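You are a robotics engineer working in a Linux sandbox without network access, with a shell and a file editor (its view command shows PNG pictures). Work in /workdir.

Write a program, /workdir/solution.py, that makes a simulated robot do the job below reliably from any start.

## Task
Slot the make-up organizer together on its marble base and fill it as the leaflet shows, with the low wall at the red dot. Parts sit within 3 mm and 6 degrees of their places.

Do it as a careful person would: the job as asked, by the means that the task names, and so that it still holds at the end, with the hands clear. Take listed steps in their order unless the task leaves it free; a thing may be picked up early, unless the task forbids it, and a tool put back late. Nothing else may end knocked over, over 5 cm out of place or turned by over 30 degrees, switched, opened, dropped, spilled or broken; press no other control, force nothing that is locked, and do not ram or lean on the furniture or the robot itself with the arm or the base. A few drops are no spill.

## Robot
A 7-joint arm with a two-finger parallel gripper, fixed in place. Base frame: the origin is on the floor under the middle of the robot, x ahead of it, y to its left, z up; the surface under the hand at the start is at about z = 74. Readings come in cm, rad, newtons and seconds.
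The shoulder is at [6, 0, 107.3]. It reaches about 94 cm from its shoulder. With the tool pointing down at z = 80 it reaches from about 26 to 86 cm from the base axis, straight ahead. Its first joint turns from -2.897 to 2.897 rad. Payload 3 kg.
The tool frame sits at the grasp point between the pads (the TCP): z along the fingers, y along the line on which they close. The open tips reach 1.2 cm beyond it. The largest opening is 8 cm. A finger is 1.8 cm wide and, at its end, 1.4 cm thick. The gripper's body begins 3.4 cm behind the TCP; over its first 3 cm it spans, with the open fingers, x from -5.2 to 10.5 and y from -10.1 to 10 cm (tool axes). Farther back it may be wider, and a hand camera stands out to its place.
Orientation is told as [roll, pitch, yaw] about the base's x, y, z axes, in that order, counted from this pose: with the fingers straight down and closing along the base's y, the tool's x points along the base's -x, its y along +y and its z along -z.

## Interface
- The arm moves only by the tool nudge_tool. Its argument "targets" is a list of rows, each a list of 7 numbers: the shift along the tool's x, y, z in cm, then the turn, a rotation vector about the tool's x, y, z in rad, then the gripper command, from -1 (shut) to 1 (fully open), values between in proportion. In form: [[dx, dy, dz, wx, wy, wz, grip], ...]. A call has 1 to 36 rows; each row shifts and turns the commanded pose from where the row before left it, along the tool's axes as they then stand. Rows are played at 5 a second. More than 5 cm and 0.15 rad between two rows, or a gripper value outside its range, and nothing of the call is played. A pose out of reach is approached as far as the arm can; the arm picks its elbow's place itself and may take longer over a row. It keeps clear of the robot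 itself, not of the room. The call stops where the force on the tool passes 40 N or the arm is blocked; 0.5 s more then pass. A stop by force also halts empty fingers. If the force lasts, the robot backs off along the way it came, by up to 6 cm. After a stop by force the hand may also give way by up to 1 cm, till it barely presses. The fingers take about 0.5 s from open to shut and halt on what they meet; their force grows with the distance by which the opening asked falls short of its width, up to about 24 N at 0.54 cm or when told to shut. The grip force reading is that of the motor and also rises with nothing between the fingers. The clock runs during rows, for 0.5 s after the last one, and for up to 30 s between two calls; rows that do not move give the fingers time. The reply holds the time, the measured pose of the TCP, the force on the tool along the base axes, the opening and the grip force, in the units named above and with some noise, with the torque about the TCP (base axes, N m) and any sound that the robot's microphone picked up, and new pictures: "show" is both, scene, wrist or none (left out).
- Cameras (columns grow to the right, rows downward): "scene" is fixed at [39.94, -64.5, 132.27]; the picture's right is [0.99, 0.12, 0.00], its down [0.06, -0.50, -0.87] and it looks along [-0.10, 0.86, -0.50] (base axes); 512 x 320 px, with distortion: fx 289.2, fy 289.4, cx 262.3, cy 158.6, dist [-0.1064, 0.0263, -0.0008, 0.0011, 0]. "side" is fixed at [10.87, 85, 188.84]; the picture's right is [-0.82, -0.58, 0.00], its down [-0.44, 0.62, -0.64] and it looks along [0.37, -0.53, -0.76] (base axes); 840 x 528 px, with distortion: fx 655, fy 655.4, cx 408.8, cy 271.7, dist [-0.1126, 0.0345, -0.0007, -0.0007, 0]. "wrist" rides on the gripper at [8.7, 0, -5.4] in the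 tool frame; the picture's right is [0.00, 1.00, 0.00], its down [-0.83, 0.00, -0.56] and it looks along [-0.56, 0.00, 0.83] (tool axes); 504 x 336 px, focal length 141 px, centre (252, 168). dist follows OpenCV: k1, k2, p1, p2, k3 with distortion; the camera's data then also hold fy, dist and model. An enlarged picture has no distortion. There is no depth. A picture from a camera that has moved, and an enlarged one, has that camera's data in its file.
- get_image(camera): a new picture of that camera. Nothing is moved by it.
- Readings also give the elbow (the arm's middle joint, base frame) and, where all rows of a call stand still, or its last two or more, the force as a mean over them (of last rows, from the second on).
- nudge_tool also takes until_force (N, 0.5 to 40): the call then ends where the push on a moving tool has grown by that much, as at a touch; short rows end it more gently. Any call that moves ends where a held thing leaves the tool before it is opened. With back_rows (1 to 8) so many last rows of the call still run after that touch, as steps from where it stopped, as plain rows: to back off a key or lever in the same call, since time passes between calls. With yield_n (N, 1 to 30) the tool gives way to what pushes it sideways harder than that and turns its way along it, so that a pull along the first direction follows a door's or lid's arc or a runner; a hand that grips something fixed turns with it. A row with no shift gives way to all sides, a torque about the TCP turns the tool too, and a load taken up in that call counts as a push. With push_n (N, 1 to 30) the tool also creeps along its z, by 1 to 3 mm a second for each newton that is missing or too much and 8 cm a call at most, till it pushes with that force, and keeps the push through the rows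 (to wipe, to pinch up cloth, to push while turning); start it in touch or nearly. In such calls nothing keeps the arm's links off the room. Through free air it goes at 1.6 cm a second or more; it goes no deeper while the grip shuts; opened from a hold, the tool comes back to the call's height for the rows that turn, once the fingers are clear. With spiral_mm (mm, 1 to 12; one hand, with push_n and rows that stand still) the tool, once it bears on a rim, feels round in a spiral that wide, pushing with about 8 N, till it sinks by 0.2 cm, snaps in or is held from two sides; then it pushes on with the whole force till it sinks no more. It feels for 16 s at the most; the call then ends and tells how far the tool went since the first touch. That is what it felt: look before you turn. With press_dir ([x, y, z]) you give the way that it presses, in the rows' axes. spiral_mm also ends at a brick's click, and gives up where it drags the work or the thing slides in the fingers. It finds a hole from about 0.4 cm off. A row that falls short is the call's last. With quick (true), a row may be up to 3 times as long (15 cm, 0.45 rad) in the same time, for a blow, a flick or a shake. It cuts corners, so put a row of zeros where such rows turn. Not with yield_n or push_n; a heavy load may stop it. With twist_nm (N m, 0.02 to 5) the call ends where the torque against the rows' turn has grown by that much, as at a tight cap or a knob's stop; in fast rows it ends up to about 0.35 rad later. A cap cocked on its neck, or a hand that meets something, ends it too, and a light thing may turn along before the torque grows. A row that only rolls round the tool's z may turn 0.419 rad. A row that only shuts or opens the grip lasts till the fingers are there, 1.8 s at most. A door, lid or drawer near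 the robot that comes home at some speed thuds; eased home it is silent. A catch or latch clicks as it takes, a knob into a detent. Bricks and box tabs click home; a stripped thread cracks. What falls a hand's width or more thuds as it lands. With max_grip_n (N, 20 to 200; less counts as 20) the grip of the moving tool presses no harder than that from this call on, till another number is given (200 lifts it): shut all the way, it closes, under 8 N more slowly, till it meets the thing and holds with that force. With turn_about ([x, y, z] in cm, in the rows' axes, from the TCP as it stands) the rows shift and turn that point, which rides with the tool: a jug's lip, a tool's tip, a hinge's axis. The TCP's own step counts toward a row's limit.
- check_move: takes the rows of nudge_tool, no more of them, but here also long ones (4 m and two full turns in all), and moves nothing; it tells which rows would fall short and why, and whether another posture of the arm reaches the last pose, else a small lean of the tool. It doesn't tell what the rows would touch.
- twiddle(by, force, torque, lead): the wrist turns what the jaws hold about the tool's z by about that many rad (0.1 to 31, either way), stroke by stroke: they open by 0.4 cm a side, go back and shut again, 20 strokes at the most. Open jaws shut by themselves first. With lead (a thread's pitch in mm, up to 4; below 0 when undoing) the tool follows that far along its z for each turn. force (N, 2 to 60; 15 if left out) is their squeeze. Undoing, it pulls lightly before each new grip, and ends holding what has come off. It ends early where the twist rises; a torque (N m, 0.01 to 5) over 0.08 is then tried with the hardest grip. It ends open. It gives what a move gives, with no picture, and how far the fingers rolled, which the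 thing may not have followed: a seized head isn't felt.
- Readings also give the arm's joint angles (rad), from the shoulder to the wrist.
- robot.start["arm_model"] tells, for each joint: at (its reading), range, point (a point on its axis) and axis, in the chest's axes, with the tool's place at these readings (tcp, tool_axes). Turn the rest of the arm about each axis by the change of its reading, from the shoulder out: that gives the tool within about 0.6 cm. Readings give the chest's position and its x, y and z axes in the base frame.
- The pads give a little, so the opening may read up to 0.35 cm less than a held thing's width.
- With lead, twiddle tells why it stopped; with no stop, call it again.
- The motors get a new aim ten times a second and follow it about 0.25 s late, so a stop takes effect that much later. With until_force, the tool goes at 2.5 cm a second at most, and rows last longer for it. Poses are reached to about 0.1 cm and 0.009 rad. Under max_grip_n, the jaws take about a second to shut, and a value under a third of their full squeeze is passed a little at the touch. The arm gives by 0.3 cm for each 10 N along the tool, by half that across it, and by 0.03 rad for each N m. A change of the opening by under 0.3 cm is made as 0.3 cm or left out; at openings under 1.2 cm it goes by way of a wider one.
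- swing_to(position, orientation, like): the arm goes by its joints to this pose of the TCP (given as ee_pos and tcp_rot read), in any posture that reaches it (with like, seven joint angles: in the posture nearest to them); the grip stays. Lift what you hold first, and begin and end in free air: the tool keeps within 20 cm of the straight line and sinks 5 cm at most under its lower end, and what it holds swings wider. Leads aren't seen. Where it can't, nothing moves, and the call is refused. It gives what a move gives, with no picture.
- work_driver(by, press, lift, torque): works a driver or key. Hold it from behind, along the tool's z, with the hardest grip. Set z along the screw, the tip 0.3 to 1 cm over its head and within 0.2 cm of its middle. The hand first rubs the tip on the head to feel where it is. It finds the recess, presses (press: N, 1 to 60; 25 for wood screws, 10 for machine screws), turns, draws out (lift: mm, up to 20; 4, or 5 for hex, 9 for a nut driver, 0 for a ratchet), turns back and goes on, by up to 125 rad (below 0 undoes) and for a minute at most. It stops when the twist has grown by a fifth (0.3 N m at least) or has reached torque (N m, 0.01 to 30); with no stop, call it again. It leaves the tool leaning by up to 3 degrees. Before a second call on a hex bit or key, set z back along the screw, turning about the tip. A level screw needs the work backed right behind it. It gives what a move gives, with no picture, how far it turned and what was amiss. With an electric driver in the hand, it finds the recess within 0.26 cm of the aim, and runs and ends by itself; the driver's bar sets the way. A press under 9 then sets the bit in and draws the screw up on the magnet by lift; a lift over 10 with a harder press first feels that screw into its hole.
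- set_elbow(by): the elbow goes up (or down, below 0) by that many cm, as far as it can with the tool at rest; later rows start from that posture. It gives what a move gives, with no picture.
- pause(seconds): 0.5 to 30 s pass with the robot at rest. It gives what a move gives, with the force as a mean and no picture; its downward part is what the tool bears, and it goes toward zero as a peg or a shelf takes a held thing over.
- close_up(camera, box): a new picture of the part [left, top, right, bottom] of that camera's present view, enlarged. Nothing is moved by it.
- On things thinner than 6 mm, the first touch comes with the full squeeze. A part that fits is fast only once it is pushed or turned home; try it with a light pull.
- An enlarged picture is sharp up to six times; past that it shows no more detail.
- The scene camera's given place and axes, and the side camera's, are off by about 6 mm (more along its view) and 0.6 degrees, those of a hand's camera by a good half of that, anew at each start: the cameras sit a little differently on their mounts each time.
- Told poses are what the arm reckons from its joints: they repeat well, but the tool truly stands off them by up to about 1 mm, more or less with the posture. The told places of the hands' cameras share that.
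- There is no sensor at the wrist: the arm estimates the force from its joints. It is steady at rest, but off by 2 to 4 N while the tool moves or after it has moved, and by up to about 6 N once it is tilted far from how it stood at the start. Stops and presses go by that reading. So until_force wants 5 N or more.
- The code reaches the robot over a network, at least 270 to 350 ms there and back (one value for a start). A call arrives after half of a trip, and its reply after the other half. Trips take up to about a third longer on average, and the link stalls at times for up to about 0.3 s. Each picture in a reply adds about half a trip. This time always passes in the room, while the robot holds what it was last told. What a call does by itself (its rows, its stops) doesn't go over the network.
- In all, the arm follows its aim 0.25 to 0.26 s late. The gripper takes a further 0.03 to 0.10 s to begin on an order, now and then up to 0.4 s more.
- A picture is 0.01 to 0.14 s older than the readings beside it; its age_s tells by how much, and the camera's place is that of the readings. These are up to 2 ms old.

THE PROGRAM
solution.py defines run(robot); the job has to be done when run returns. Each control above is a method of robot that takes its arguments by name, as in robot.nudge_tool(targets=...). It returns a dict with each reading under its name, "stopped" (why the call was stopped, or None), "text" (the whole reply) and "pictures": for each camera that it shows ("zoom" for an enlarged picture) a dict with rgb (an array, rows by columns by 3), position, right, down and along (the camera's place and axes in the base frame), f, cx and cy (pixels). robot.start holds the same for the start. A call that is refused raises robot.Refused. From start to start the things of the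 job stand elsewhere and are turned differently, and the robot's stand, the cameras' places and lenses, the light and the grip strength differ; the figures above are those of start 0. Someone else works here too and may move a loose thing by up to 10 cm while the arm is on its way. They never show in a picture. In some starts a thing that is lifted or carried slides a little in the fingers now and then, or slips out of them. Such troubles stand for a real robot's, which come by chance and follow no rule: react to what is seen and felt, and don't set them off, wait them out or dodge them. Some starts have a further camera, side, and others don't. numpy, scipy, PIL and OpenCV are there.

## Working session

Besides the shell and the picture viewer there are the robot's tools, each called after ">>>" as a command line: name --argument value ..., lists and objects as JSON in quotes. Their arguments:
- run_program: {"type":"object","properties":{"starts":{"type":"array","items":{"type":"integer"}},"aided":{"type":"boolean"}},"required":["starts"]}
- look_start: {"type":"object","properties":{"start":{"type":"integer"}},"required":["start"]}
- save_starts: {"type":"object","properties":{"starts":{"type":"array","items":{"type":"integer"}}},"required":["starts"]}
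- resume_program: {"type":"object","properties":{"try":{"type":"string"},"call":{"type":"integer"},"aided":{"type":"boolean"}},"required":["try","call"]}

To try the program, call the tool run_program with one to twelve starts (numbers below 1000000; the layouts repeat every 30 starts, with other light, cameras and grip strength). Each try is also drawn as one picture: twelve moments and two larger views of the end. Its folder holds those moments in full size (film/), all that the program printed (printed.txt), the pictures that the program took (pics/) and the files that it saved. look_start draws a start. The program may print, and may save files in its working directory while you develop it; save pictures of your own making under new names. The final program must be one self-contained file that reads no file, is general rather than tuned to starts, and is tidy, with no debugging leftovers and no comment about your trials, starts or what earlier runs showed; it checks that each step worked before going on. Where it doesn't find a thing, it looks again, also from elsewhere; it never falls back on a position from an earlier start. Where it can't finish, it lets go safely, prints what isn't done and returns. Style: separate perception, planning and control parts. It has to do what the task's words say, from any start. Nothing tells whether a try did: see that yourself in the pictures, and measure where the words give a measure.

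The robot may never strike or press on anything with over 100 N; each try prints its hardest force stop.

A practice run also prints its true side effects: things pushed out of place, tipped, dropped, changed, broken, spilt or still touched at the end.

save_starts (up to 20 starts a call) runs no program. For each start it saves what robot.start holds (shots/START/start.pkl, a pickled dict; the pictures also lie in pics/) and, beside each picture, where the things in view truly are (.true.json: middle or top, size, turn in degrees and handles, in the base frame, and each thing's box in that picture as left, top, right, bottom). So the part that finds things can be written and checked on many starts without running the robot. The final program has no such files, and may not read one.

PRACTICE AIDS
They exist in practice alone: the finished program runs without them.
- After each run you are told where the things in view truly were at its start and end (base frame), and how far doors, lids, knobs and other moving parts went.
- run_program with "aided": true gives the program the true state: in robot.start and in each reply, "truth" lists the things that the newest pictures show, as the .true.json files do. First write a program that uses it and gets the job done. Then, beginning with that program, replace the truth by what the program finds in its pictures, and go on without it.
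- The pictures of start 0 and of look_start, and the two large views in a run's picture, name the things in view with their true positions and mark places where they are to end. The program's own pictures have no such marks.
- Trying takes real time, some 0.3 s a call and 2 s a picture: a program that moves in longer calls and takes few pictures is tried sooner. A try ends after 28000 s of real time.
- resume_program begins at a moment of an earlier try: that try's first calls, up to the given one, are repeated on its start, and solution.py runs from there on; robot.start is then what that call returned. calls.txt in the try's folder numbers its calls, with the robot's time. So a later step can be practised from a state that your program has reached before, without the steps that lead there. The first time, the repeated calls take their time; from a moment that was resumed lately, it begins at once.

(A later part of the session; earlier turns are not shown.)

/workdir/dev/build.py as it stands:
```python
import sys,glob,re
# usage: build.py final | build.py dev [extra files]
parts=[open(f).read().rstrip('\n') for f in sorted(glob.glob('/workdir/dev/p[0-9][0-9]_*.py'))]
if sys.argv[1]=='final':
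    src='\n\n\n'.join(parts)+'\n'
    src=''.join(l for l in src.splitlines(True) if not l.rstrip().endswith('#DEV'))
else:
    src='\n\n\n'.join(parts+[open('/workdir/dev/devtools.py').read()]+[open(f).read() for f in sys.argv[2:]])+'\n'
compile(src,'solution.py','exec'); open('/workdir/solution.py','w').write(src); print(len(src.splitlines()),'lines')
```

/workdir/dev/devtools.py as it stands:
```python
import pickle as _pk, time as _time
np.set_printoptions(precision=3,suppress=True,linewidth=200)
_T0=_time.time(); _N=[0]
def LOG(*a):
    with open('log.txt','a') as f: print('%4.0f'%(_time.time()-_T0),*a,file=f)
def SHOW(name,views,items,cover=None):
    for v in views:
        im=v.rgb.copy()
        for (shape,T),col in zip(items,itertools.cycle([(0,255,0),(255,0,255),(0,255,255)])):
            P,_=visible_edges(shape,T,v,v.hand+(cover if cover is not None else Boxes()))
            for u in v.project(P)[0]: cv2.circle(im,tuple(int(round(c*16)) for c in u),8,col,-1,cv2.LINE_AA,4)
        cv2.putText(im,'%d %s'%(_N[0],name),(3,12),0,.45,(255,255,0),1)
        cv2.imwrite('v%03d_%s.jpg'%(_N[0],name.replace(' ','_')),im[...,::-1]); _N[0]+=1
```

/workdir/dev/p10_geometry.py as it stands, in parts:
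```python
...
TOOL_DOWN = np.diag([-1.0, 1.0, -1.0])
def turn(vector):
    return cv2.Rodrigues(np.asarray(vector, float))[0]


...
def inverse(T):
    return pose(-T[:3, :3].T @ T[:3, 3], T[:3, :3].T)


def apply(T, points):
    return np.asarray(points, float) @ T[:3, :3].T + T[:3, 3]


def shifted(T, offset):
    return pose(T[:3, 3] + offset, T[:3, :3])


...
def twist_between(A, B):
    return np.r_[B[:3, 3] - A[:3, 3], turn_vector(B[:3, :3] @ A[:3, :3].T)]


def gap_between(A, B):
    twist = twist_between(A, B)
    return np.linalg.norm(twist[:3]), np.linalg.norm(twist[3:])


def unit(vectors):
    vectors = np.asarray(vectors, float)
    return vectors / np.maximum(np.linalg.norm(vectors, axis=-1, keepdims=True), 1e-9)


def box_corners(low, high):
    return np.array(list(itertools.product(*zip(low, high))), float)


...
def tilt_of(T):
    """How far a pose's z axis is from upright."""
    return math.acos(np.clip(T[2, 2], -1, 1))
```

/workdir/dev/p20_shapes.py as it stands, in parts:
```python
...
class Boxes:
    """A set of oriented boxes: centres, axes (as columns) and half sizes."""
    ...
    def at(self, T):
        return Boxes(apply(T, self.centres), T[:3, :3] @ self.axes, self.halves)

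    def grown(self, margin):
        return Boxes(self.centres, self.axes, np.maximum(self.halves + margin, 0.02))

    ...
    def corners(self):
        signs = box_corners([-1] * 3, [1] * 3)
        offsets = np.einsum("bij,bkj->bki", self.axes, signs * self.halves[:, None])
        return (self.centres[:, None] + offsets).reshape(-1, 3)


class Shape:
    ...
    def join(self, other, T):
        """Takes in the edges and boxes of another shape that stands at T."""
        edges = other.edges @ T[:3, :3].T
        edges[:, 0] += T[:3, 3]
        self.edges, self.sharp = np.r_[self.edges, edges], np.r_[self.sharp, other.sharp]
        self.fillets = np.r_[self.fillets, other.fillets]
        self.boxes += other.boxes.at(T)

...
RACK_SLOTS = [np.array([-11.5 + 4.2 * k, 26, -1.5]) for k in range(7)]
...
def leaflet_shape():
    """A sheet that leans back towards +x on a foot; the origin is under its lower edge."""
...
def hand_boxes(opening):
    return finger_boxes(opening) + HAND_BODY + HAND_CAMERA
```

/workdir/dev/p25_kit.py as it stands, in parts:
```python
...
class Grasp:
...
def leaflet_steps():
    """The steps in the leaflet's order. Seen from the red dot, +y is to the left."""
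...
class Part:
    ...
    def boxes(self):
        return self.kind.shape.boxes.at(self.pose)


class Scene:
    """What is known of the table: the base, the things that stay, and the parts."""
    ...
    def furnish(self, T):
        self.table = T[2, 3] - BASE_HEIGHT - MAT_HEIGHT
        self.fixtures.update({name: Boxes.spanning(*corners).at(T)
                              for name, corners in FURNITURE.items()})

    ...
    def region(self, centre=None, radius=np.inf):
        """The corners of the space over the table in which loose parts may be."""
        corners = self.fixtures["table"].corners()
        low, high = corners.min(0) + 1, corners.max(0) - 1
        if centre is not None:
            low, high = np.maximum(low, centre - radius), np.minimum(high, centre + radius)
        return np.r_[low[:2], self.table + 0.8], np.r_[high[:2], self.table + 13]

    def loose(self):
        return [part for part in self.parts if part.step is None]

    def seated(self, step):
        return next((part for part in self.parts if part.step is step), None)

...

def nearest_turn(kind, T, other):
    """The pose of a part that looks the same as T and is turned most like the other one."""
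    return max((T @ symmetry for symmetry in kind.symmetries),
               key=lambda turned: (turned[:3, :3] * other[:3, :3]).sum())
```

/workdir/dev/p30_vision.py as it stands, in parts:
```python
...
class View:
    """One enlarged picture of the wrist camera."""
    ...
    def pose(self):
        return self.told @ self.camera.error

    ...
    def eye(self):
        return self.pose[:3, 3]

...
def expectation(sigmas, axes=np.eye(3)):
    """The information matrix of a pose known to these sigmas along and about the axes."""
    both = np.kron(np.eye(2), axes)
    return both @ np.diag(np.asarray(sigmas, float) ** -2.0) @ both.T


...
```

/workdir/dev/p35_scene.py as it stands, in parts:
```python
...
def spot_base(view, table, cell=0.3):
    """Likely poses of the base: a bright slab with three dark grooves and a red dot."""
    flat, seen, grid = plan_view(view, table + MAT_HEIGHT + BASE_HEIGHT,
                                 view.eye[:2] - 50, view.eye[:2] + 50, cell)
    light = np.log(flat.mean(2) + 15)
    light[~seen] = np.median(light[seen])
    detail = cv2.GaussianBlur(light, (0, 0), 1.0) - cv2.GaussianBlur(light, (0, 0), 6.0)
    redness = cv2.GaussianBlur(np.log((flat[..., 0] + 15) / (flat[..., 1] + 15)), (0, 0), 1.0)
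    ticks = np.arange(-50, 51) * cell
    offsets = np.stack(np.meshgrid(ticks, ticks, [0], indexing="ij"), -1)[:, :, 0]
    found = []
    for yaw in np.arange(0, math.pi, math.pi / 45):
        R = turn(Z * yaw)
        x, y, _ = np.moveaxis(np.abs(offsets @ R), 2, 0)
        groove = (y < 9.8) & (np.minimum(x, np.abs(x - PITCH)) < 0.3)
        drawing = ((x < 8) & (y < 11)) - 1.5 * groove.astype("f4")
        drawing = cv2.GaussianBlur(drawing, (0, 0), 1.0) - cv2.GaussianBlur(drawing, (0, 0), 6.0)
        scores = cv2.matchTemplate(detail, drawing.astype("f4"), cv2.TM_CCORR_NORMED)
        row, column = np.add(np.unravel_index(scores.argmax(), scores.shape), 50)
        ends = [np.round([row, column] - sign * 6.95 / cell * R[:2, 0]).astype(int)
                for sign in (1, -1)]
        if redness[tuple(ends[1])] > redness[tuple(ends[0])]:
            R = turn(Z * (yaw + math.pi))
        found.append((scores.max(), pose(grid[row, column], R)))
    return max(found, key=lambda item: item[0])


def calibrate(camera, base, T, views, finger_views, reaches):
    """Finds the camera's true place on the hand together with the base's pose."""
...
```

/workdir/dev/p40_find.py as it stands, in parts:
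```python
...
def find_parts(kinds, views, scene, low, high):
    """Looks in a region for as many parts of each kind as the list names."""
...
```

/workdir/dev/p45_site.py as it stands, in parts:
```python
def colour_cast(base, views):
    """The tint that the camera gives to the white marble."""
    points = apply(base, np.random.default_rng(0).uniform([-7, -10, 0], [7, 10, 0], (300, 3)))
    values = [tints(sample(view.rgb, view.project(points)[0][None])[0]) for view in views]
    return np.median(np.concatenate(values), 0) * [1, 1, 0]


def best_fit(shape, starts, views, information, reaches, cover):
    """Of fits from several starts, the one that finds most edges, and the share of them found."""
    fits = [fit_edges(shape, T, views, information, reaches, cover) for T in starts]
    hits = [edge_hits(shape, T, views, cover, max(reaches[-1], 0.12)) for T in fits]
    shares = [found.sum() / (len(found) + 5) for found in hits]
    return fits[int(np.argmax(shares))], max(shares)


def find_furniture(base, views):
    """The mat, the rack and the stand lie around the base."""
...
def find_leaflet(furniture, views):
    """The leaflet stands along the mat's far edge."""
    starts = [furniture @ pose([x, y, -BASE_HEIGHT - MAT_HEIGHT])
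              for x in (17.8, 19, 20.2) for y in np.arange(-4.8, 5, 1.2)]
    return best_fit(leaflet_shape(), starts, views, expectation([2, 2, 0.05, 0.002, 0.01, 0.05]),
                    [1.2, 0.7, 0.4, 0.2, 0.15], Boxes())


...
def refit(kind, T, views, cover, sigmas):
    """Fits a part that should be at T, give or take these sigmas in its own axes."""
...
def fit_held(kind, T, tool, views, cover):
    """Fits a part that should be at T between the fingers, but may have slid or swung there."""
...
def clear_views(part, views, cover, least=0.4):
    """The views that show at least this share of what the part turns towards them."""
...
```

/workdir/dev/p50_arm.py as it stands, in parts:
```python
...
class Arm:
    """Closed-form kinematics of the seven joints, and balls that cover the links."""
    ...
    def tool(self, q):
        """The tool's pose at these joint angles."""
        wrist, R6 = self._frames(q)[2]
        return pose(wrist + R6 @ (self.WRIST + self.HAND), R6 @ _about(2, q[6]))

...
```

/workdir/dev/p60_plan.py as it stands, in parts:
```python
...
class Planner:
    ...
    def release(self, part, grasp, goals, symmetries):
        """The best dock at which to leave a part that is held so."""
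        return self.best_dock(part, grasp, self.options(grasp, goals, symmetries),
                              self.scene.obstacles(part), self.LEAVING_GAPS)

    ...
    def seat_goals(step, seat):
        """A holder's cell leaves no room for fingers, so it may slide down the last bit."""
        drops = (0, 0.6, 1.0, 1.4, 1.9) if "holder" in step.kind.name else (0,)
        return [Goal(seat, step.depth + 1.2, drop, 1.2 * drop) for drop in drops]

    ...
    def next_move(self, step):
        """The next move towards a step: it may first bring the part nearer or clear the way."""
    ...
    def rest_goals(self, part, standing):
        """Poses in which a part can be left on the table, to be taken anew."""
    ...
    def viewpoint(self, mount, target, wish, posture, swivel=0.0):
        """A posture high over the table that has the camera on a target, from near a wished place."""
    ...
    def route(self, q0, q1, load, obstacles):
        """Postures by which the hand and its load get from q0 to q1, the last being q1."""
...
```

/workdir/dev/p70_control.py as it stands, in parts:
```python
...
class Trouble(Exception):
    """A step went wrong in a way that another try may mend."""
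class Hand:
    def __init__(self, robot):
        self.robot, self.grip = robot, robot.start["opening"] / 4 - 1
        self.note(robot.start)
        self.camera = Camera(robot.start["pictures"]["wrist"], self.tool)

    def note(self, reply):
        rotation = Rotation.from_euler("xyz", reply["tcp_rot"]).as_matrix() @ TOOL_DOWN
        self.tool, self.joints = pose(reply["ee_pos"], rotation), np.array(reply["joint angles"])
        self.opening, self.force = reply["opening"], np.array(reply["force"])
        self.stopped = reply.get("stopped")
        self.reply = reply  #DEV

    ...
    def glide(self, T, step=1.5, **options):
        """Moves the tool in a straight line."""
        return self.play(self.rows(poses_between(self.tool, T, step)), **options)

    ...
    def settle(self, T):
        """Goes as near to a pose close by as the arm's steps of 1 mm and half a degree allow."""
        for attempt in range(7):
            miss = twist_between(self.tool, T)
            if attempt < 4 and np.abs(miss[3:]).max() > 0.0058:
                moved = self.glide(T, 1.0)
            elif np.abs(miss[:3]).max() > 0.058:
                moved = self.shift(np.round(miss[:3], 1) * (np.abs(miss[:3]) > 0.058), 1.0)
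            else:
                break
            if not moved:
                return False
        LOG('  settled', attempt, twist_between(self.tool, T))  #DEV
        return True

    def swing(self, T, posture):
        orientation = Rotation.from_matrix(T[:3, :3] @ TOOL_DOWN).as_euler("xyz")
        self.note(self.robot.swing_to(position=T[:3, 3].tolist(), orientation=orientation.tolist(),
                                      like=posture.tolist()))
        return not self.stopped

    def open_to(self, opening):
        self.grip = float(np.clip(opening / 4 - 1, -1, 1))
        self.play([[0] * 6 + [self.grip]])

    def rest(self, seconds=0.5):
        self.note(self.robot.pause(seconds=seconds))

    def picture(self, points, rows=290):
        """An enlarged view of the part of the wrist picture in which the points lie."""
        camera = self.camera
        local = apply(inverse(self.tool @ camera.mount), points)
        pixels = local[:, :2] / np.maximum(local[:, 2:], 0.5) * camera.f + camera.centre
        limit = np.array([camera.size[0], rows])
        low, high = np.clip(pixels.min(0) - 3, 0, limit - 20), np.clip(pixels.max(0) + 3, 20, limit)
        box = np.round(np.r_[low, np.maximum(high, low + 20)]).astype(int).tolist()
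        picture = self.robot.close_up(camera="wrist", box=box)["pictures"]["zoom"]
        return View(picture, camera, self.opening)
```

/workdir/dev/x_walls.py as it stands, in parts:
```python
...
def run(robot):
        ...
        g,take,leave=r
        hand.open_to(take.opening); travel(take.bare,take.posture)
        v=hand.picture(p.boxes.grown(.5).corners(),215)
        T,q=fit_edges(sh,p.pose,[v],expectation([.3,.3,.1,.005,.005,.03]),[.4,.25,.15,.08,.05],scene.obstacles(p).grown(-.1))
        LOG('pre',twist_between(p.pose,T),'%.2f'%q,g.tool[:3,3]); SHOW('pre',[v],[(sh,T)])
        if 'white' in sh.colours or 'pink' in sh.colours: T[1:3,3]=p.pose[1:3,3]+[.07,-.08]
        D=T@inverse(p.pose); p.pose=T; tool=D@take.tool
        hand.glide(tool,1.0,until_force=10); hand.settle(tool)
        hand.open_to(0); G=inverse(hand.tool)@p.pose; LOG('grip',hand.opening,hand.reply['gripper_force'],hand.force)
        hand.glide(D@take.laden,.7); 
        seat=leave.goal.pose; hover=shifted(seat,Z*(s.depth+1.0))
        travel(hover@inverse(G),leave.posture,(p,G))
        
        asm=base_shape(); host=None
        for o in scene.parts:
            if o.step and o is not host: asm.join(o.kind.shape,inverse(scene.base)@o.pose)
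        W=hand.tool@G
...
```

```bash
cd /workdir/dev; export OMP_NUM_THREADS=1 OPENBLAS_NUM_THREADS=1; (python3 t21.py 12 14 16 18 20 22 24 26 28 > o1.txt 2>&1 &  python3 t21.py 13 15 17 19 21 23 25 27 29 > o2.txt 2>&1 &) ; 
python3 - <<'E'
s=open('p70_control.py').read()
s=s.replace('''    def swing(self, T, posture):
        orientation = Rotation.from_matrix(T[:3, :3] @ TOOL_DOWN).as_euler("xyz")
        self.note(self.robot.swing_to(position=T[:3, 3].tolist(), orientation=orientation.tolist(),
                                      like=posture.tolist()))
        return not self.stopped
''','''    def swing(self, posture, splits=3):
        """Goes by the joints to a posture, in shorter stretches if the robot refuses the whole."""
        T = self.arm.tool(posture)
        orientation = Rotation.from_matrix(T[:3, :3] @ TOOL_DOWN).as_euler("xyz")
        try:
            self.note(self.robot.swing_to(position=T[:3, 3].tolist(), like=posture.tolist(),
                                          orientation=orientation.tolist()))
        except self.robot.Refused:
            LOG('  refused', self.joints, posture)  #DEV
            return (splits > 0 and self.swing((self.joints + posture) / 2, splits - 1)
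                    and self.swing(posture, splits - 1))
        if self.stopped or np.abs(self.joints - posture).max() > .15:  #DEV
            LOG('  swing', self.stopped, self.joints - posture)  #DEV
        return not self.stopped
''')
s=s.replace('''        self.robot, self.grip = robot, robot.start["opening"] / 4 - 1
''','''        self.robot, self.arm = robot, Arm(robot.start)
        self.grip = min(robot.start["opening"] / 4 - 1, 1)
''')
s=s.replace("def picture(self, points, rows=290):","def picture(self, points, rows=215):")
s=s.replace("        LOG('  settled', attempt, twist_between(self.tool, T))  #DEV\n","")
s=s.replace('''        picture = self.robot.close_up(camera="wrist", box=box)["pictures"]["zoom"]
        return View(picture, camera, self.opening)''','''        reply = self.robot.close_up(camera="wrist", box=box)
        return View(reply["pictures"]["zoom"], camera, self.opening)''')
open('p70_control.py','w').write(s)
E
cat > p75_survey.py <<'E'
# ======================================================================================
# Control: travelling and looking
# ======================================================================================

class Scout:
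    """Takes the camera about and keeps the scene up to date."""

    def __init__(self, hand, planner, steps):
        self.hand, self.planner, self.scene, self.steps = hand, planner, planner.scene, steps
        self.last_seen = []  # where parts went missing
        self.rounds = 0

    def travel(self, posture, held=None, in_hand=None):
        """Goes to a posture clear of everything; a held part rides at its pose in the hand."""
        hand, obstacles = self.hand, self.scene.obstacles(held)
        load = hand_boxes(hand.opening) + (held.kind.shape.boxes.at(in_hand) if held else Boxes())
        for _ in range(3):
            way = self.planner.route(hand.joints, posture, load, obstacles)
            if way is not None:
                break
            LOG('  no route', hand.tool[:3, 3])  #DEV
            hand.shift(4 * Z - 2 * unit(hand.tool[:3, 3] * [1, 1, 0]), 1.0, until_force=12)
        if way is None or not all(hand.swing(q) for q in way):
            raise Trouble("the arm found no way")

    def look(self, target, offset, points, swivel=0.0):
        """The view of these points from about this offset from a target, if it can be had."""
        posture = self.planner.viewpoint(self.hand.camera.mount, target, target + offset,
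                                         self.hand.joints, swivel)
        if posture is None:
            LOG('  no viewpoint', target, offset)  #DEV
            return []
        self.travel(posture)
        self.hand.rest()
        return [self.hand.picture(points)]

    def look_around(self, target, radius):
        """Views of a place from three sides, which differ from call to call."""
        self.rounds += 1
        bearing = math.atan2(target[1], target[0]) + 0.4 * (self.rounds % 3 - 1)
        points = target + box_corners([-radius, -radius, -2], [radius, radius, 6])
        scale = np.clip(0.55 + 0.025 * radius, 0.75, 1.05)
        offsets = scale * np.array([[-15, -14, 32], [-15, 14, 32], [3, 0, 35]]) @ turn(Z * bearing).T
        return sum((self.look(target, offset, points) for offset in offsets), [])

    def find_base(self):
        """Finds the base, and with it the camera's true place on the hand and its tint."""
        hand, scene = self.hand, self.scene
        for y in (8, -20, 36, 0, 20):
            target = np.array([62, y, scene.table])
            views = self.look(target, [-14, 0, 42], target + box_corners([-32, -38, 0], [28, 38, 0]))
            if not views:
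                continue
            T, share = best_fit(scene.base_shape, [spot_base(views[0], scene.table)], views,
                                expectation([2, 2, 0.05, 0.002, 0.002, 0.1]), [1, 0.6, 0.3, 0.2], Boxes())
            LOG('spotted', T[:3, 3], '%.2f' % share)  #DEV
            if share < 0.25:
                continue
            fingers = [hand.picture(apply(hand.tool, box_corners(
                [-0.5, side * 3.8, -0.9], [1.2, side * 5.8, 1.5])), 288) for side in (1, -1)]
            outline, close = apply(T, box_corners([-9, -12, -2], [9, 12, 0])), []
            for offset, swivel in (([-3, 0, 27], 0), ([-17, 0, 22], 0),
                                   ([-4, -13, 24], 1.1), ([-4, 13, 24], -1.1)):
                close += self.look(T[:3, 3], offset, outline, swivel)
            T, share = calibrate(hand.camera, scene.base_shape, T, close, fingers,
                                 [1, 0.7, 0.5, 0.3, 0.2, 0.1, 0.06, 0.06])
            LOG('base', T[:3, 3], '%.2f' % share, twist_between(np.eye(4), hand.camera.error))  #DEV
            if share > 0.4 and len(close) > 2:
                scene.base, hand.camera.cast = T, colour_cast(T, close)
                return views
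            hand.camera.error = np.eye(4)
        raise Trouble("the base was not found")

    def find_walls(self, furniture):
        scene, views = self.scene, []
        centre = apply(furniture, np.mean(RACK_SLOTS, 0) + 3 * Z)
        for offset in ([-18, -3, 24], [-5, -14, 24], [2, -2, 26], [-16, 10, 24], [-10, -6, 28]):
            near = self.look(centre, offset, centre + box_corners([-14, -8, -3], [2, 8, 4]))
            if near:
                views += near + [self.hand.picture(centre + box_corners([2, -11, -3], [15, 11, 4]))]
            if len(views) >= 6:
                kinds = [step.kind for step in self.steps if step.kind.flat]
                found = find_walls(kinds, furniture, views, scene.obstacles())
                if len(found) == len(kinds):
                    break
        if len(views) >= 6:
            scene.parts += [Part(sighting.kind, sighting.pose) for sighting in found]
            LOG('walls', *['%s %.2f %.2f' % (s.kind.name[0], s.colour, s.edges) for s in found])  #DEV

    def zones(self, rows):
        return [apply(self.scene.base, [x, y, 0]) for k, y in enumerate(rows)
                for x in (-19, 16)[::1 - k % 2 * 2]]

    def survey(self):
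        """Finds everything on the table, keeping high till that is done."""
        scene = self.scene
        views = self.find_base()
        scene.furnish(scene.base)
        scene.fixtures["leaflet"] = leaflet_shape().boxes.grown([3, 6, 1]).at(
            scene.base @ pose([19, 0, -2.6]))
        for zone in self.zones((-40, -2)):
            views += self.look_around(zone, 19)
        furniture, share = find_furniture(scene.base, views)
        scene.furnish(furniture)
        leaflet, seen = find_leaflet(furniture, views)
        LOG('furniture', twist_between(scene.base, furniture), '%.2f' % share, 'leaflet', twist_between(furniture, leaflet), '%.2f' % seen)  #DEV
        if seen > 0.25:
            scene.fixtures["leaflet"] = leaflet_shape().boxes.at(leaflet)
        self.find_walls(furniture)
        self.collect(views, *scene.region(apply(scene.base, [0, -20, 0]), 45))

    def missing(self):
        kinds = [step.kind for step in self.steps]
        for part in self.scene.parts:
            kinds.remove(part.kind)
        return kinds

    def collect(self, views, low, high):
        """Adds the missing parts that these views show in a region."""
        while self.missing():
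            found = find_parts(self.missing(), views, self.scene, low, high)
            if not found:
                break
            self.scene.parts += [Part(sighting.kind, sighting.pose) for sighting in found]
            for s in found:  #DEV
                LOG('  found', s.kind.name, s.pose[:3, 3], 'tilt %.0f c%.2f e%.2f' % (math.degrees(tilt_of(s.pose)), s.colour, s.edges))  #DEV

    def lose(self, part, place=None):
        LOG('  lost', part.kind.name, part.pose[:3, 3])  #DEV
        self.scene.parts.remove(part)
        self.last_seen.append(part.pose[:3, 3] if place is None else place)

    def review(self, views):
        """Measures anew the parts that the views show well, and drops those that have gone."""
        for part in list(self.scene.parts):
            cover = self.scene.obstacles(part)
            clear = clear_views(part, views, cover, 0.12 if part.step else 0.4)
            if len(clear) < 2:
                continue
            sighting = refit(part.kind, part.pose, clear, cover, [0.2, 0.2, 0.2, 0.03, 0.03, 0.03])
            LOG('  review', part.kind.name, 'c%.2f e%.2f' % (sighting.colour, sighting.edges), twist_between(part.pose, sighting.pose))  #DEV
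            if not sighting.convincing:
                self.lose(part)
                continue
            part.pose = sighting.pose
            if part.step and not self.scene.in_place(part, part.step):
                part.step = None

    def search(self):
        """Looks for missing parts: where they were last seen, then all over the table."""
        places = [(place, radius) for radius in (13, 21) for place in self.last_seen]
        for place, radius in places + [(zone, 19) for zone in self.zones((-40, -2, 38))]:
            if not self.missing():
                break
            place = np.r_[place[:2], self.scene.table + 3]
            views = self.look_around(place, radius)
            SHOW('search', views, [])  #DEV
            self.review(views)
            self.collect(views, *self.scene.region(place, radius + 4))
        self.last_seen = []
E
cat > p80_work.py <<'E'
# ======================================================================================
# Control: picking parts up and putting them in
# ======================================================================================

class Fitter:
    """Carries out moves, checking each stage by sight and by feel."""

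    NUDGES = 0.12 * np.array([0 * X, 0 * X, X, -X, Y, -Y])  # for one try at a seat after another

    def __init__(self, scout):
        self.scout, self.hand, self.planner = scout, scout.hand, scout.planner
        self.scene = scout.scene
        self.held, self.in_hand, self.width = None, None, None

    @property
    def held_pose(self):
        return self.hand.tool @ self.in_hand

    def check_hold(self):
        if self.hand.opening < min(self.width - 0.3, 0.6 * self.width):
            part, self.held = self.held, None
            self.scout.lose(part, self.hand.tool[:3, 3])
            self.scout.last_seen.append(part.pose[:3, 3])
            raise Trouble(f"the {part.kind.name} slipped out of the fingers")

    def confirm(self, part):
        """Looks at a part from just above it. Returns the small shift that it shows."""
        scene, kind = self.scene, part.kind
        wide = self.hand.picture(part.pose[:3, 3] + box_corners([-20, -20, -4], [20, 20, 6]))
        for other in scene.loose():
            cover = scene.obstacles(other)
            if (not other.kind.flat and clear_views(other, [wide], cover, 0.6)
                    and other.kind.skin.share(other.pose, [wide], cover)[0] < 0.25):
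                self.scout.lose(other)
        if self.scout.last_seen:
            SHOW('moved', [wide], [])  #DEV
            raise Trouble("a part has been moved")
        view = self.hand.picture(part.boxes.grown(0.5).corners())
        sigmas = [0.04, 0.15, 0.03, 0.03, 0.002, 0.005] if kind.flat else [0.15] * 3 + [0.01, 0.01, 0.03]
        sighting = refit(kind, part.pose, [view], scene.obstacles(part), sigmas)
        LOG('  pre c%.2f e%.2f' % (sighting.colour, sighting.edges), twist_between(part.pose, sighting.pose)); SHOW('pre', [view], [(kind.shape, sighting.pose)])  #DEV
        if sighting.edges < 0.3 or gap_between(part.pose, sighting.pose)[0] > 0.6:
            raise Trouble(f"the {kind.name} isn't as it was")
        change, part.pose = sighting.pose @ inverse(part.pose), sighting.pose
        return change

    def pick(self, move):
        hand, part, dock = self.hand, move.part, move.take
        hand.open_to(dock.opening)
        self.scout.travel(dock.posture)
        self.scout.arrive(dock.bare)
        change = self.confirm(part)
        way_back = hand.tool
        if hand.glide(change @ dock.tool, 1.0, until_force=10) and hand.settle(change @ dock.tool):
            hand.open_to(0)
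            hand.rest()
            LOG('  grip', hand.opening, hand.reply['gripper_force'], hand.force)  #DEV
            slack = 0.3 if dock.goal.actual is None else 0.3 + 0.42 * move.grasp.width
            if -0.38 < hand.opening - move.grasp.width < slack:
                self.held, self.in_hand, self.width = part, inverse(move.grasp.tool), hand.opening
                self.lift(dock.goal.lift)
                return
            hand.open_to(dock.opening)
        hand.glide(way_back, 1.0)
        raise Trouble(f"the {part.kind.name} could not be gripped")

    def lift(self, height):
        free = self.hand.shift(Z * height, 0.5, until_force=22)
        self.check_hold()
        if not free:
            raise Trouble(f"the {self.held.kind.name} sticks")

    def measure_hold(self):
        """Measures how the part sits between the fingers. Returns the view."""
        hand, part = self.hand, self.held
        hand.rest()
        self.check_hold()
        view = hand.picture(part.kind.shape.boxes.at(self.held_pose).grown(0.5).corners(), 288)
        sighting = fit_held(part.kind, self.held_pose, hand.tool, [view], self.scene.obstacles(part))
        DUMP('held', kind=part.kind.name, T=self.held_pose, tool=hand.tool, view=view, fit=sighting.pose, truth=hand.robot.get_image(camera='wrist').get('truth') if 'truth' in hand.reply else None)  #DEV
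        self.in_hand = inverse(hand.tool) @ sighting.pose
        return view

    def measure_seat(self, step, view):
        """The seat as it shows in the same pictures as the part that hangs over it."""
        scene, load = self.scene, self.held.kind.shape.boxes.at(self.held_pose)
        seat = scene.seat(step)
        views = [view, self.hand.picture(
            np.r_[step.kind.shape.boxes.at(seat).grown(2).corners(), load.corners()])]
        assembly = scene.assembly()
        cover = load.grown(0.05) + sum((p.boxes for p in scene.loose() if p is not self.held), Boxes())
        base, share = best_fit(assembly, [scene.base], views,
                               expectation([0.2, 0.2, 0.05, 0.002, 0.002, 0.01]),
                               [0.3, 0.15, 0.08, 0.05], cover)
        LOG('  assembly %.2f' % share, twist_between(scene.base, base)); SHOW('hover', views, [(step.kind.shape, self.held_pose), (assembly, base)])  #DEV
        change = base @ inverse(scene.base) if share > 0.25 else np.eye(4)
        if step.host:
            host = scene.seated(step.host)
            sighting = refit(host.kind, change @ host.pose, views,
                             load + scene.obstacles(host, self.held), [0.12, 0.12, 0.03, 0.003, 0.003, 0.02])
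            LOG('  host c%.2f e%.2f' % (sighting.colour, sighting.edges), twist_between(host.pose, sighting.pose))  #DEV
            if sighting.edges > 0.3:
                change = sighting.pose @ inverse(host.pose)
        return change @ seat

    def lower(self, target, beyond):
        """Lowers the held part to a pose, or a little beyond if it meets nothing there.

        Returns how far above that pose it came to rest.
        """
        hand = self.hand
        hand.rest()
        bias, start = hand.force[2], (self.held_pose - target)[2, 3]
        stops = [start - 0.8] * int(start > 2) + [0.35] + list(np.arange(0.1, -beyond - 0.11, -0.2))
        for stop in stops if beyond else stops[:-1] + [0]:
            height = (self.held_pose - target)[2, 3]
            if height < stop + 0.05:
                continue
            free = hand.shift(Z * (stop - height), 0.25, until_force=10)
            hand.rest()
            self.check_hold()
            push, reached = hand.force[2] - bias, (self.held_pose - target)[2, 3]
            LOG('    down', twist_between(target, self.held_pose)[:3], hand.force - bias * Z)  #DEV
            if push > 4:
                hand.shift(Z * round(push / 40, 1))
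                break
            if not free:
                return max(reached - 0.4, stop)
        return reached

    def put(self, goals, step=None):
        """Brings the held part down to one of the goals over which it hangs, and lets go."""
        hand, part = self.hand, self.held
        for nudge in self.NUDGES:
            view = self.measure_hold()
            if step:
                seat = nearest_turn(part.kind, self.measure_seat(step, view), self.held_pose)
                goals = self.planner.seat_goals(step, seat)
            dock = self.planner.release(part, Grasp(inverse(self.in_hand), self.width, 0), goals,
                                        np.eye(4)[None])
            if dock is None:
                raise Trouble(f"the {part.kind.name} has shifted too far in the fingers")
            goal = dock.goal
            entry = shifted(dock.laden, nudge - 0.8 * Z)
            if not (hand.glide(shifted(entry, 0.5 * Z), 1.0, until_force=10) and hand.settle(entry)):
                raise Trouble(f"the {part.kind.name} met something")
            short = self.lower(shifted(goal.pose, Z * goal.drop), 0 if goal.drop else 0.7)
            LOG('  short %.2f drop %.1f' % (short, goal.drop))  #DEV
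            if short < (0.3 if step else 0.8):
                self.let_go(dock)
                return
            self.lift(dock.laden[2, 3] - hand.tool[2, 3])
        raise Trouble(f"the {part.kind.name} doesn't go in")

    def let_go(self, dock):
        part, self.held = self.held, None
        part.pose = dock.goal.pose
        self.hand.open_to(dock.opening)
        self.hand.shift(dock.bare[:3, 3] - dock.tool[:3, 3], 0.8, until_force=15)
        self.hand.rest()

    def check_result(self, part, step):
        """Looks from where the hand has withdrawn to, and from all sides if there is doubt."""
        view = self.hand.picture(part.boxes.grown(0.5).corners())
        along = 0.04 if part.kind.flat else 0.12
        sighting = refit(part.kind, part.pose, [view], self.scene.obstacles(part),
                         [along, 0.12, 0.12, 0.03, 0.01, 0.02])
        LOG('  done c%.2f e%.2f' % (sighting.colour, sighting.edges), twist_between(part.pose, sighting.pose)); SHOW('done', [view], [(part.kind.shape, sighting.pose)])  #DEV
        part.pose, part.step = sighting.pose, step
        part.handy = tilt_of(part.pose) < 0.1
        if not sighting.convincing or (step and not self.scene.in_place(part, step)):
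            views = self.scout.look_around(part.pose[:3, 3], 9)
            SHOW('doubt', views, [(part.kind.shape, part.pose)])  #DEV
            self.scout.review(views)

    def carry(self, dock):
        try:
            self.scout.travel(self.planner.posture(
                dock.laden, self.scene.obstacles(self.held), dock.posture, 8)[0], self.held, self.in_hand)
        finally:
            self.check_hold()
        self.scout.arrive(dock.laden)

    def perform(self, move):
        LOG('== ' + move.part.kind.name, 'to seat' if move.step else 'aside', 'rough' if move.take.goal.actual is not None else '', 'from', move.part.pose[:3, 3], 'to', move.leave.goal.pose[:3, 3], 'pad', move.grasp.tool[:3, 3], 'tilts %.0f %.0f' % tuple(180 - math.degrees(tilt_of(d.tool)) for d in (move.take, move.leave)), 'cost %.1f %.1f' % (move.take.cost, move.leave.cost))  #DEV
        self.pick(move)
        self.carry(move.leave)
        self.put([move.leave.goal], move.step)
        self.check_result(move.part, move.step)

    def unload(self):
        """Frees the hand, by putting what it holds on a free spot if that can be done."""
        part, grasp = self.held, Grasp(inverse(self.in_hand), self.width, 0)
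        docks = (self.planner.release(part, grasp, self.planner.rest_goals(part, standing),
                                      part.kind.symmetries) for standing in (True, False))
        dock = next(filter(None, docks), None)
        if dock is None:
            raise Trouble(f"there is no place to leave the {part.kind.name}")
        self.carry(dock)
        self.put([dock.goal])
        self.check_result(part, None)


# ======================================================================================
# The job
# ======================================================================================

TABLE = 74.0
MOST_TROUBLES = 8  # at one step
MOST_MOVES = 70


class Job:
    def __init__(self, robot):
        self.hand, self.scene, self.steps = Hand(robot), Scene(TABLE), leaflet_steps()
        self.planner = Planner(self.hand.arm, self.scene)
        self.scout = Scout(self.hand, self.planner, self.steps)
        self.fitter = Fitter(self.scout)

    def undone(self):
        return [step for step in self.steps if not self.scene.seated(step)]

    def advance(self, step):
        """Makes one move towards a step."""
        if self.fitter.held:
            self.fitter.unload()
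        if self.scout.last_seen or step.kind in self.scout.missing():
            self.scout.search()
        if self.undone()[0] is not step:
            return
        move = self.planner.next_move(step)
        if move is None:
            for part in self.scene.loose():
                if part.kind is step.kind and part in self.scene.parts:
                    self.scout.review(self.scout.look_around(part.pose[:3, 3], 12))
            raise Trouble(f"there is no way to bring the {step.kind.name} to its place")
        try:
            self.fitter.perform(move)
        except Trouble:
            move.part.troubles += 1
            if not self.fitter.held and not self.scout.last_seen:
                self.scout.review(self.scout.look_around(move.part.pose[:3, 3], 10))
            raise

    def assemble(self):
        self.scout.survey()
        if self.scout.missing():
            self.scout.search()
        troubles = dict.fromkeys(self.steps, 0)
        for _ in range(MOST_MOVES):
            if not self.undone():
                views = self.scout.look_around(self.scene.base[:3, 3] + 4 * Z, 12)
                SHOW('final', views, [(self.scene.assembly(), self.scene.base)])  #DEV
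                self.scout.review(views)
                if not self.undone():
                    return
            step = self.undone()[0]
            try:
                self.advance(step)
            except Trouble as trouble:
                LOG('TROUBLE', trouble); print('%.0f' % self.hand.reply['clock'], trouble)  #DEV
                troubles[step] += 1
                if troubles[step] >= MOST_TROUBLES:
                    raise

    def finish(self):
        self.hand.shift(6 * Z, until_force=10)


def run(robot):
    job = Job(robot)
    try:
        job.assemble()
    except Trouble as trouble:
        print(f"Stopped: {trouble}.")
    job.finish()
    undone = [step.kind.name for step in job.undone()]
    print("Not done: " + ", ".join(undone) if undone else "The organizer is assembled and filled.")
E
python3 - <<'E'
s=open('p75_survey.py').read()
s=s.replace('''    def look(self, target''','''    def arrive(self, T):
        """Ends a journey by the joints exactly at the pose that was meant."""
        shift, angle = gap_between(self.hand.tool, T)
        if (shift > 0.4 or angle > 0.03) and not self.hand.glide(T, 1.0, until_force=12):
            raise Trouble("the hand met something")
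        self.hand.rest()

    def look(self, target''')
open('p75_survey.py','w').write(s)
s=open('p35_scene.py').read()
s=s.replace("    return max(found, key=lambda item: item[0])\n","    return max(found, key=lambda item: item[0])[1]\n").replace('"""Likely poses of the base:','"""The likeliest pose of the base:')
open('p35_scene.py','w').write(s)
s=open('p25_kit.py').read()
s=s.replace('''

def nearest_turn''','''
    def in_place(self, part, step):
        seat = self.seat(step)
        shift, angle = gap_between(seat, nearest_turn(part.kind, part.pose, seat))
        if len(part.kind.symmetries) > 4:
            angle = tilt_of(part.pose)
        return shift < 0.3 and angle < (0.04 if part.kind.flat else 0.09)


def nearest_turn''')
open('p25_kit.py','w').write(s)
E
cat >> devtools.py <<'E'
def DUMP(name,**k):
    v=k.get('view')
    if v is not None: k['view']=dict(rgb=v.rgb,f=v.f,centre=v.centre,told=v.told,error=v.camera.error,cast=v.camera.cast,mount=v.camera.told_mount,opening=v.opening)
    _pk.dump(k,open('d%03d_%s.pkl'%(_N[0],name),'wb'))
E
python3 build.py dev; sleep 200; cat o1.txt o2.txt
```

```text
2163 lines
12 31s >yell(5,11s) >teal(5,10s)
14 24s >yell(5,9s) >teal(5,7s)
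16 12s
18 13s
20 32s >bott(0,3s) >yell(6,10s) >teal(6,7s)
22 17s >dark~(7,2s)
24 19s >pale~(10,2s)
overlap pale holder
26 35s >yell(5,14s) >pale~(5,2s)
13 18s >dark~(11,2s)
15 30s >yell(6,13s) >pale~(9,2s)
17 15s >dark~(6,2s)
19 14s
21 20s >dark~(7,3s) >oran~(4,3s)
23 17s >pale~(12,1s)
25 16s FAIL:dark holder[[94.0, -4.0]]
27 29s tall~(5,1s) >yell(5,11s) >pale~(10,2s)
29 15s
```

>>> run_program --starts '[38]' --aided true

```text
start 38: the program ran to its end; ended at 1374 s after 853 calls; force stops 0; side effects: none; picture: runs/013_start38/film.png
truly, at the start (base frame, cm): low white wall middle [68.9, 32.0, 77.0], turned -90.0 degrees; medium white wall middle [73.1, 32.0, 77.7], turned -90.0 degrees; tall white wall middle [77.3, 32.0, 78.4], turned -90.0 degrees; sloped pink wall middle [64.7, 32.0, 78.2], turned -90.0 degrees; sloped pink wall middle [60.5, 32.0, 78.2], turned -90.0 degrees; sloped pink wall middle [56.3, 32.0, 78.2], turned -90.0 degrees; sloped pink wall middle [52.1, 32.0, 78.2], turned -90.0 degrees; dark brush holder middle [76.9, -8.3, 78.5], turned 103.0 degrees; dark brush holder middle [69.6, -31.0, 78.5], turned 152.0 degrees; square foundation bottle middle [58.8, -40.4, 79.6], turned -57.0 degrees; pale lipstick holder middle [50.4, -24.5, 77.5], turned 40.0 degrees; pale lipstick holder middle [45.0, -3.3, 76.7], turned -34.0 degrees; pale lipstick holder middle [70.4, -20.2, 77.5], turned 80.0 degrees; square red lipstick middle [65.2, -18.4, 78.5], turned 1.0 degrees; square orange lipstick middle [44.6, 16.2, 77.7], turned -107.0 degrees; square purple lipstick middle [63.4, -24.8, 78.5], turned -100.0 degrees
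truly, at the end (base frame, cm): low white wall middle [58.2, 6.0, 77.7], turned -90.0 degrees; medium white wall middle [63.7, 6.0, 78.4], turned -90.0 degrees; tall white wall middle [69.2, 6.0, 79.1], turned -90.0 degrees; sloped pink wall middle [63.7, 14.2, 79.7], turned 0.0 degrees; sloped pink wall middle [63.7, 8.7, 79.7], turned 0.0 degrees; sloped pink wall middle [63.6, 3.2, 79.7], turned 0.0 degrees; sloped pink wall middle [63.7, -2.3, 79.7], turned 0.0 degrees; dark brush holder middle [66.3, 0.4, 80.3], turned 180.0 degrees; dark brush holder middle [66.4, 11.5, 80.3], turned 90.0 degrees; square foundation bottle middle [66.4, 5.9, 82.2], turned 90.0 degrees; pale lipstick holder middle [60.9, 0.5, 79.3], turned -91.0 degrees; pale lipstick holder middle [61.1, 11.5, 79.3], turned 180.0 degrees; pale lipstick holder middle [60.9, 5.9, 79.3], turned 90.0 degrees; square red lipstick middle [61.1, 11.5, 82.7], turned 180.0 degrees; square orange lipstick middle [60.9, 6.0, 82.7], turned -90.0 degrees; square purple lipstick middle [61.0, 0.4, 82.7], turned -91.0 degrees
826 the pale holder slipped out of the fingers
1046 the arm found no way
1183 the arm found no way
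1210 the arm found no way
1236 the arm found no way
1263 the arm found no way
1290 the arm found no way
1316 the arm found no way
1343 the arm found no way
1369 the arm found no way
Stopped: the arm found no way.
Not done: teal brush, yellow brush
```

```bash
cd /workdir; ls dev runs | head -100; wc -l dev/p*.py
```

```text
dev:
basic.py
build.py
cal.pkl
cal0.py
cal3.py
col0.py
col1.py
collect.py
colours.pkl
devtools.py
edge0.py
grip0.py
lib.py
mont.py
mount0.pkl
mount3.pkl
mv.py
o1.txt
o2.txt
p00_head.py
p10_geometry.py
p20_shapes.py
p25_kit.py
p30_vision.py
p35_scene.py
p40_find.py
p45_site.py
p50_arm.py
p60_plan.py
p70_control.py
p75_survey.py
p80_work.py
rect.py
t1.py
t10.py
t11.py
t12.py
t13.py
t14.py
t15.py
t16.py
t17.py
t18.py
t19.py
t2.py
t20.py
t21.py
t3.py
t4.py
t5.py
t6.py
t7.py
t8.py
t9.py
t_arm.py
tri.py
x_step.py
x_walls.py

runs:
003_start0
004_start0
005_start0
005_start1
005_start2
005_start33
005_start64
005_start95
006_start0
007_start3
008_start6
009_start1
009_start10
009_start14
009_start17
009_start19
009_start2
009_start22
009_start23
009_start26
009_start29
009_start4
009_start5
010_start0
011_start0
012_start8
013_start38
     9 dev/p00_head.py
    71 dev/p10_geometry.py
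   348 dev/p20_shapes.py
   182 dev/p25_kit.py
   177 dev/p30_vision.py
    57 dev/p35_scene.py
   226 dev/p40_find.py
    87 dev/p45_site.py
   100 dev/p50_arm.py
   328 dev/p60_plan.py
    89 dev/p70_control.py
   167 dev/p75_survey.py
   278 dev/p80_work.py
  2119 total
```

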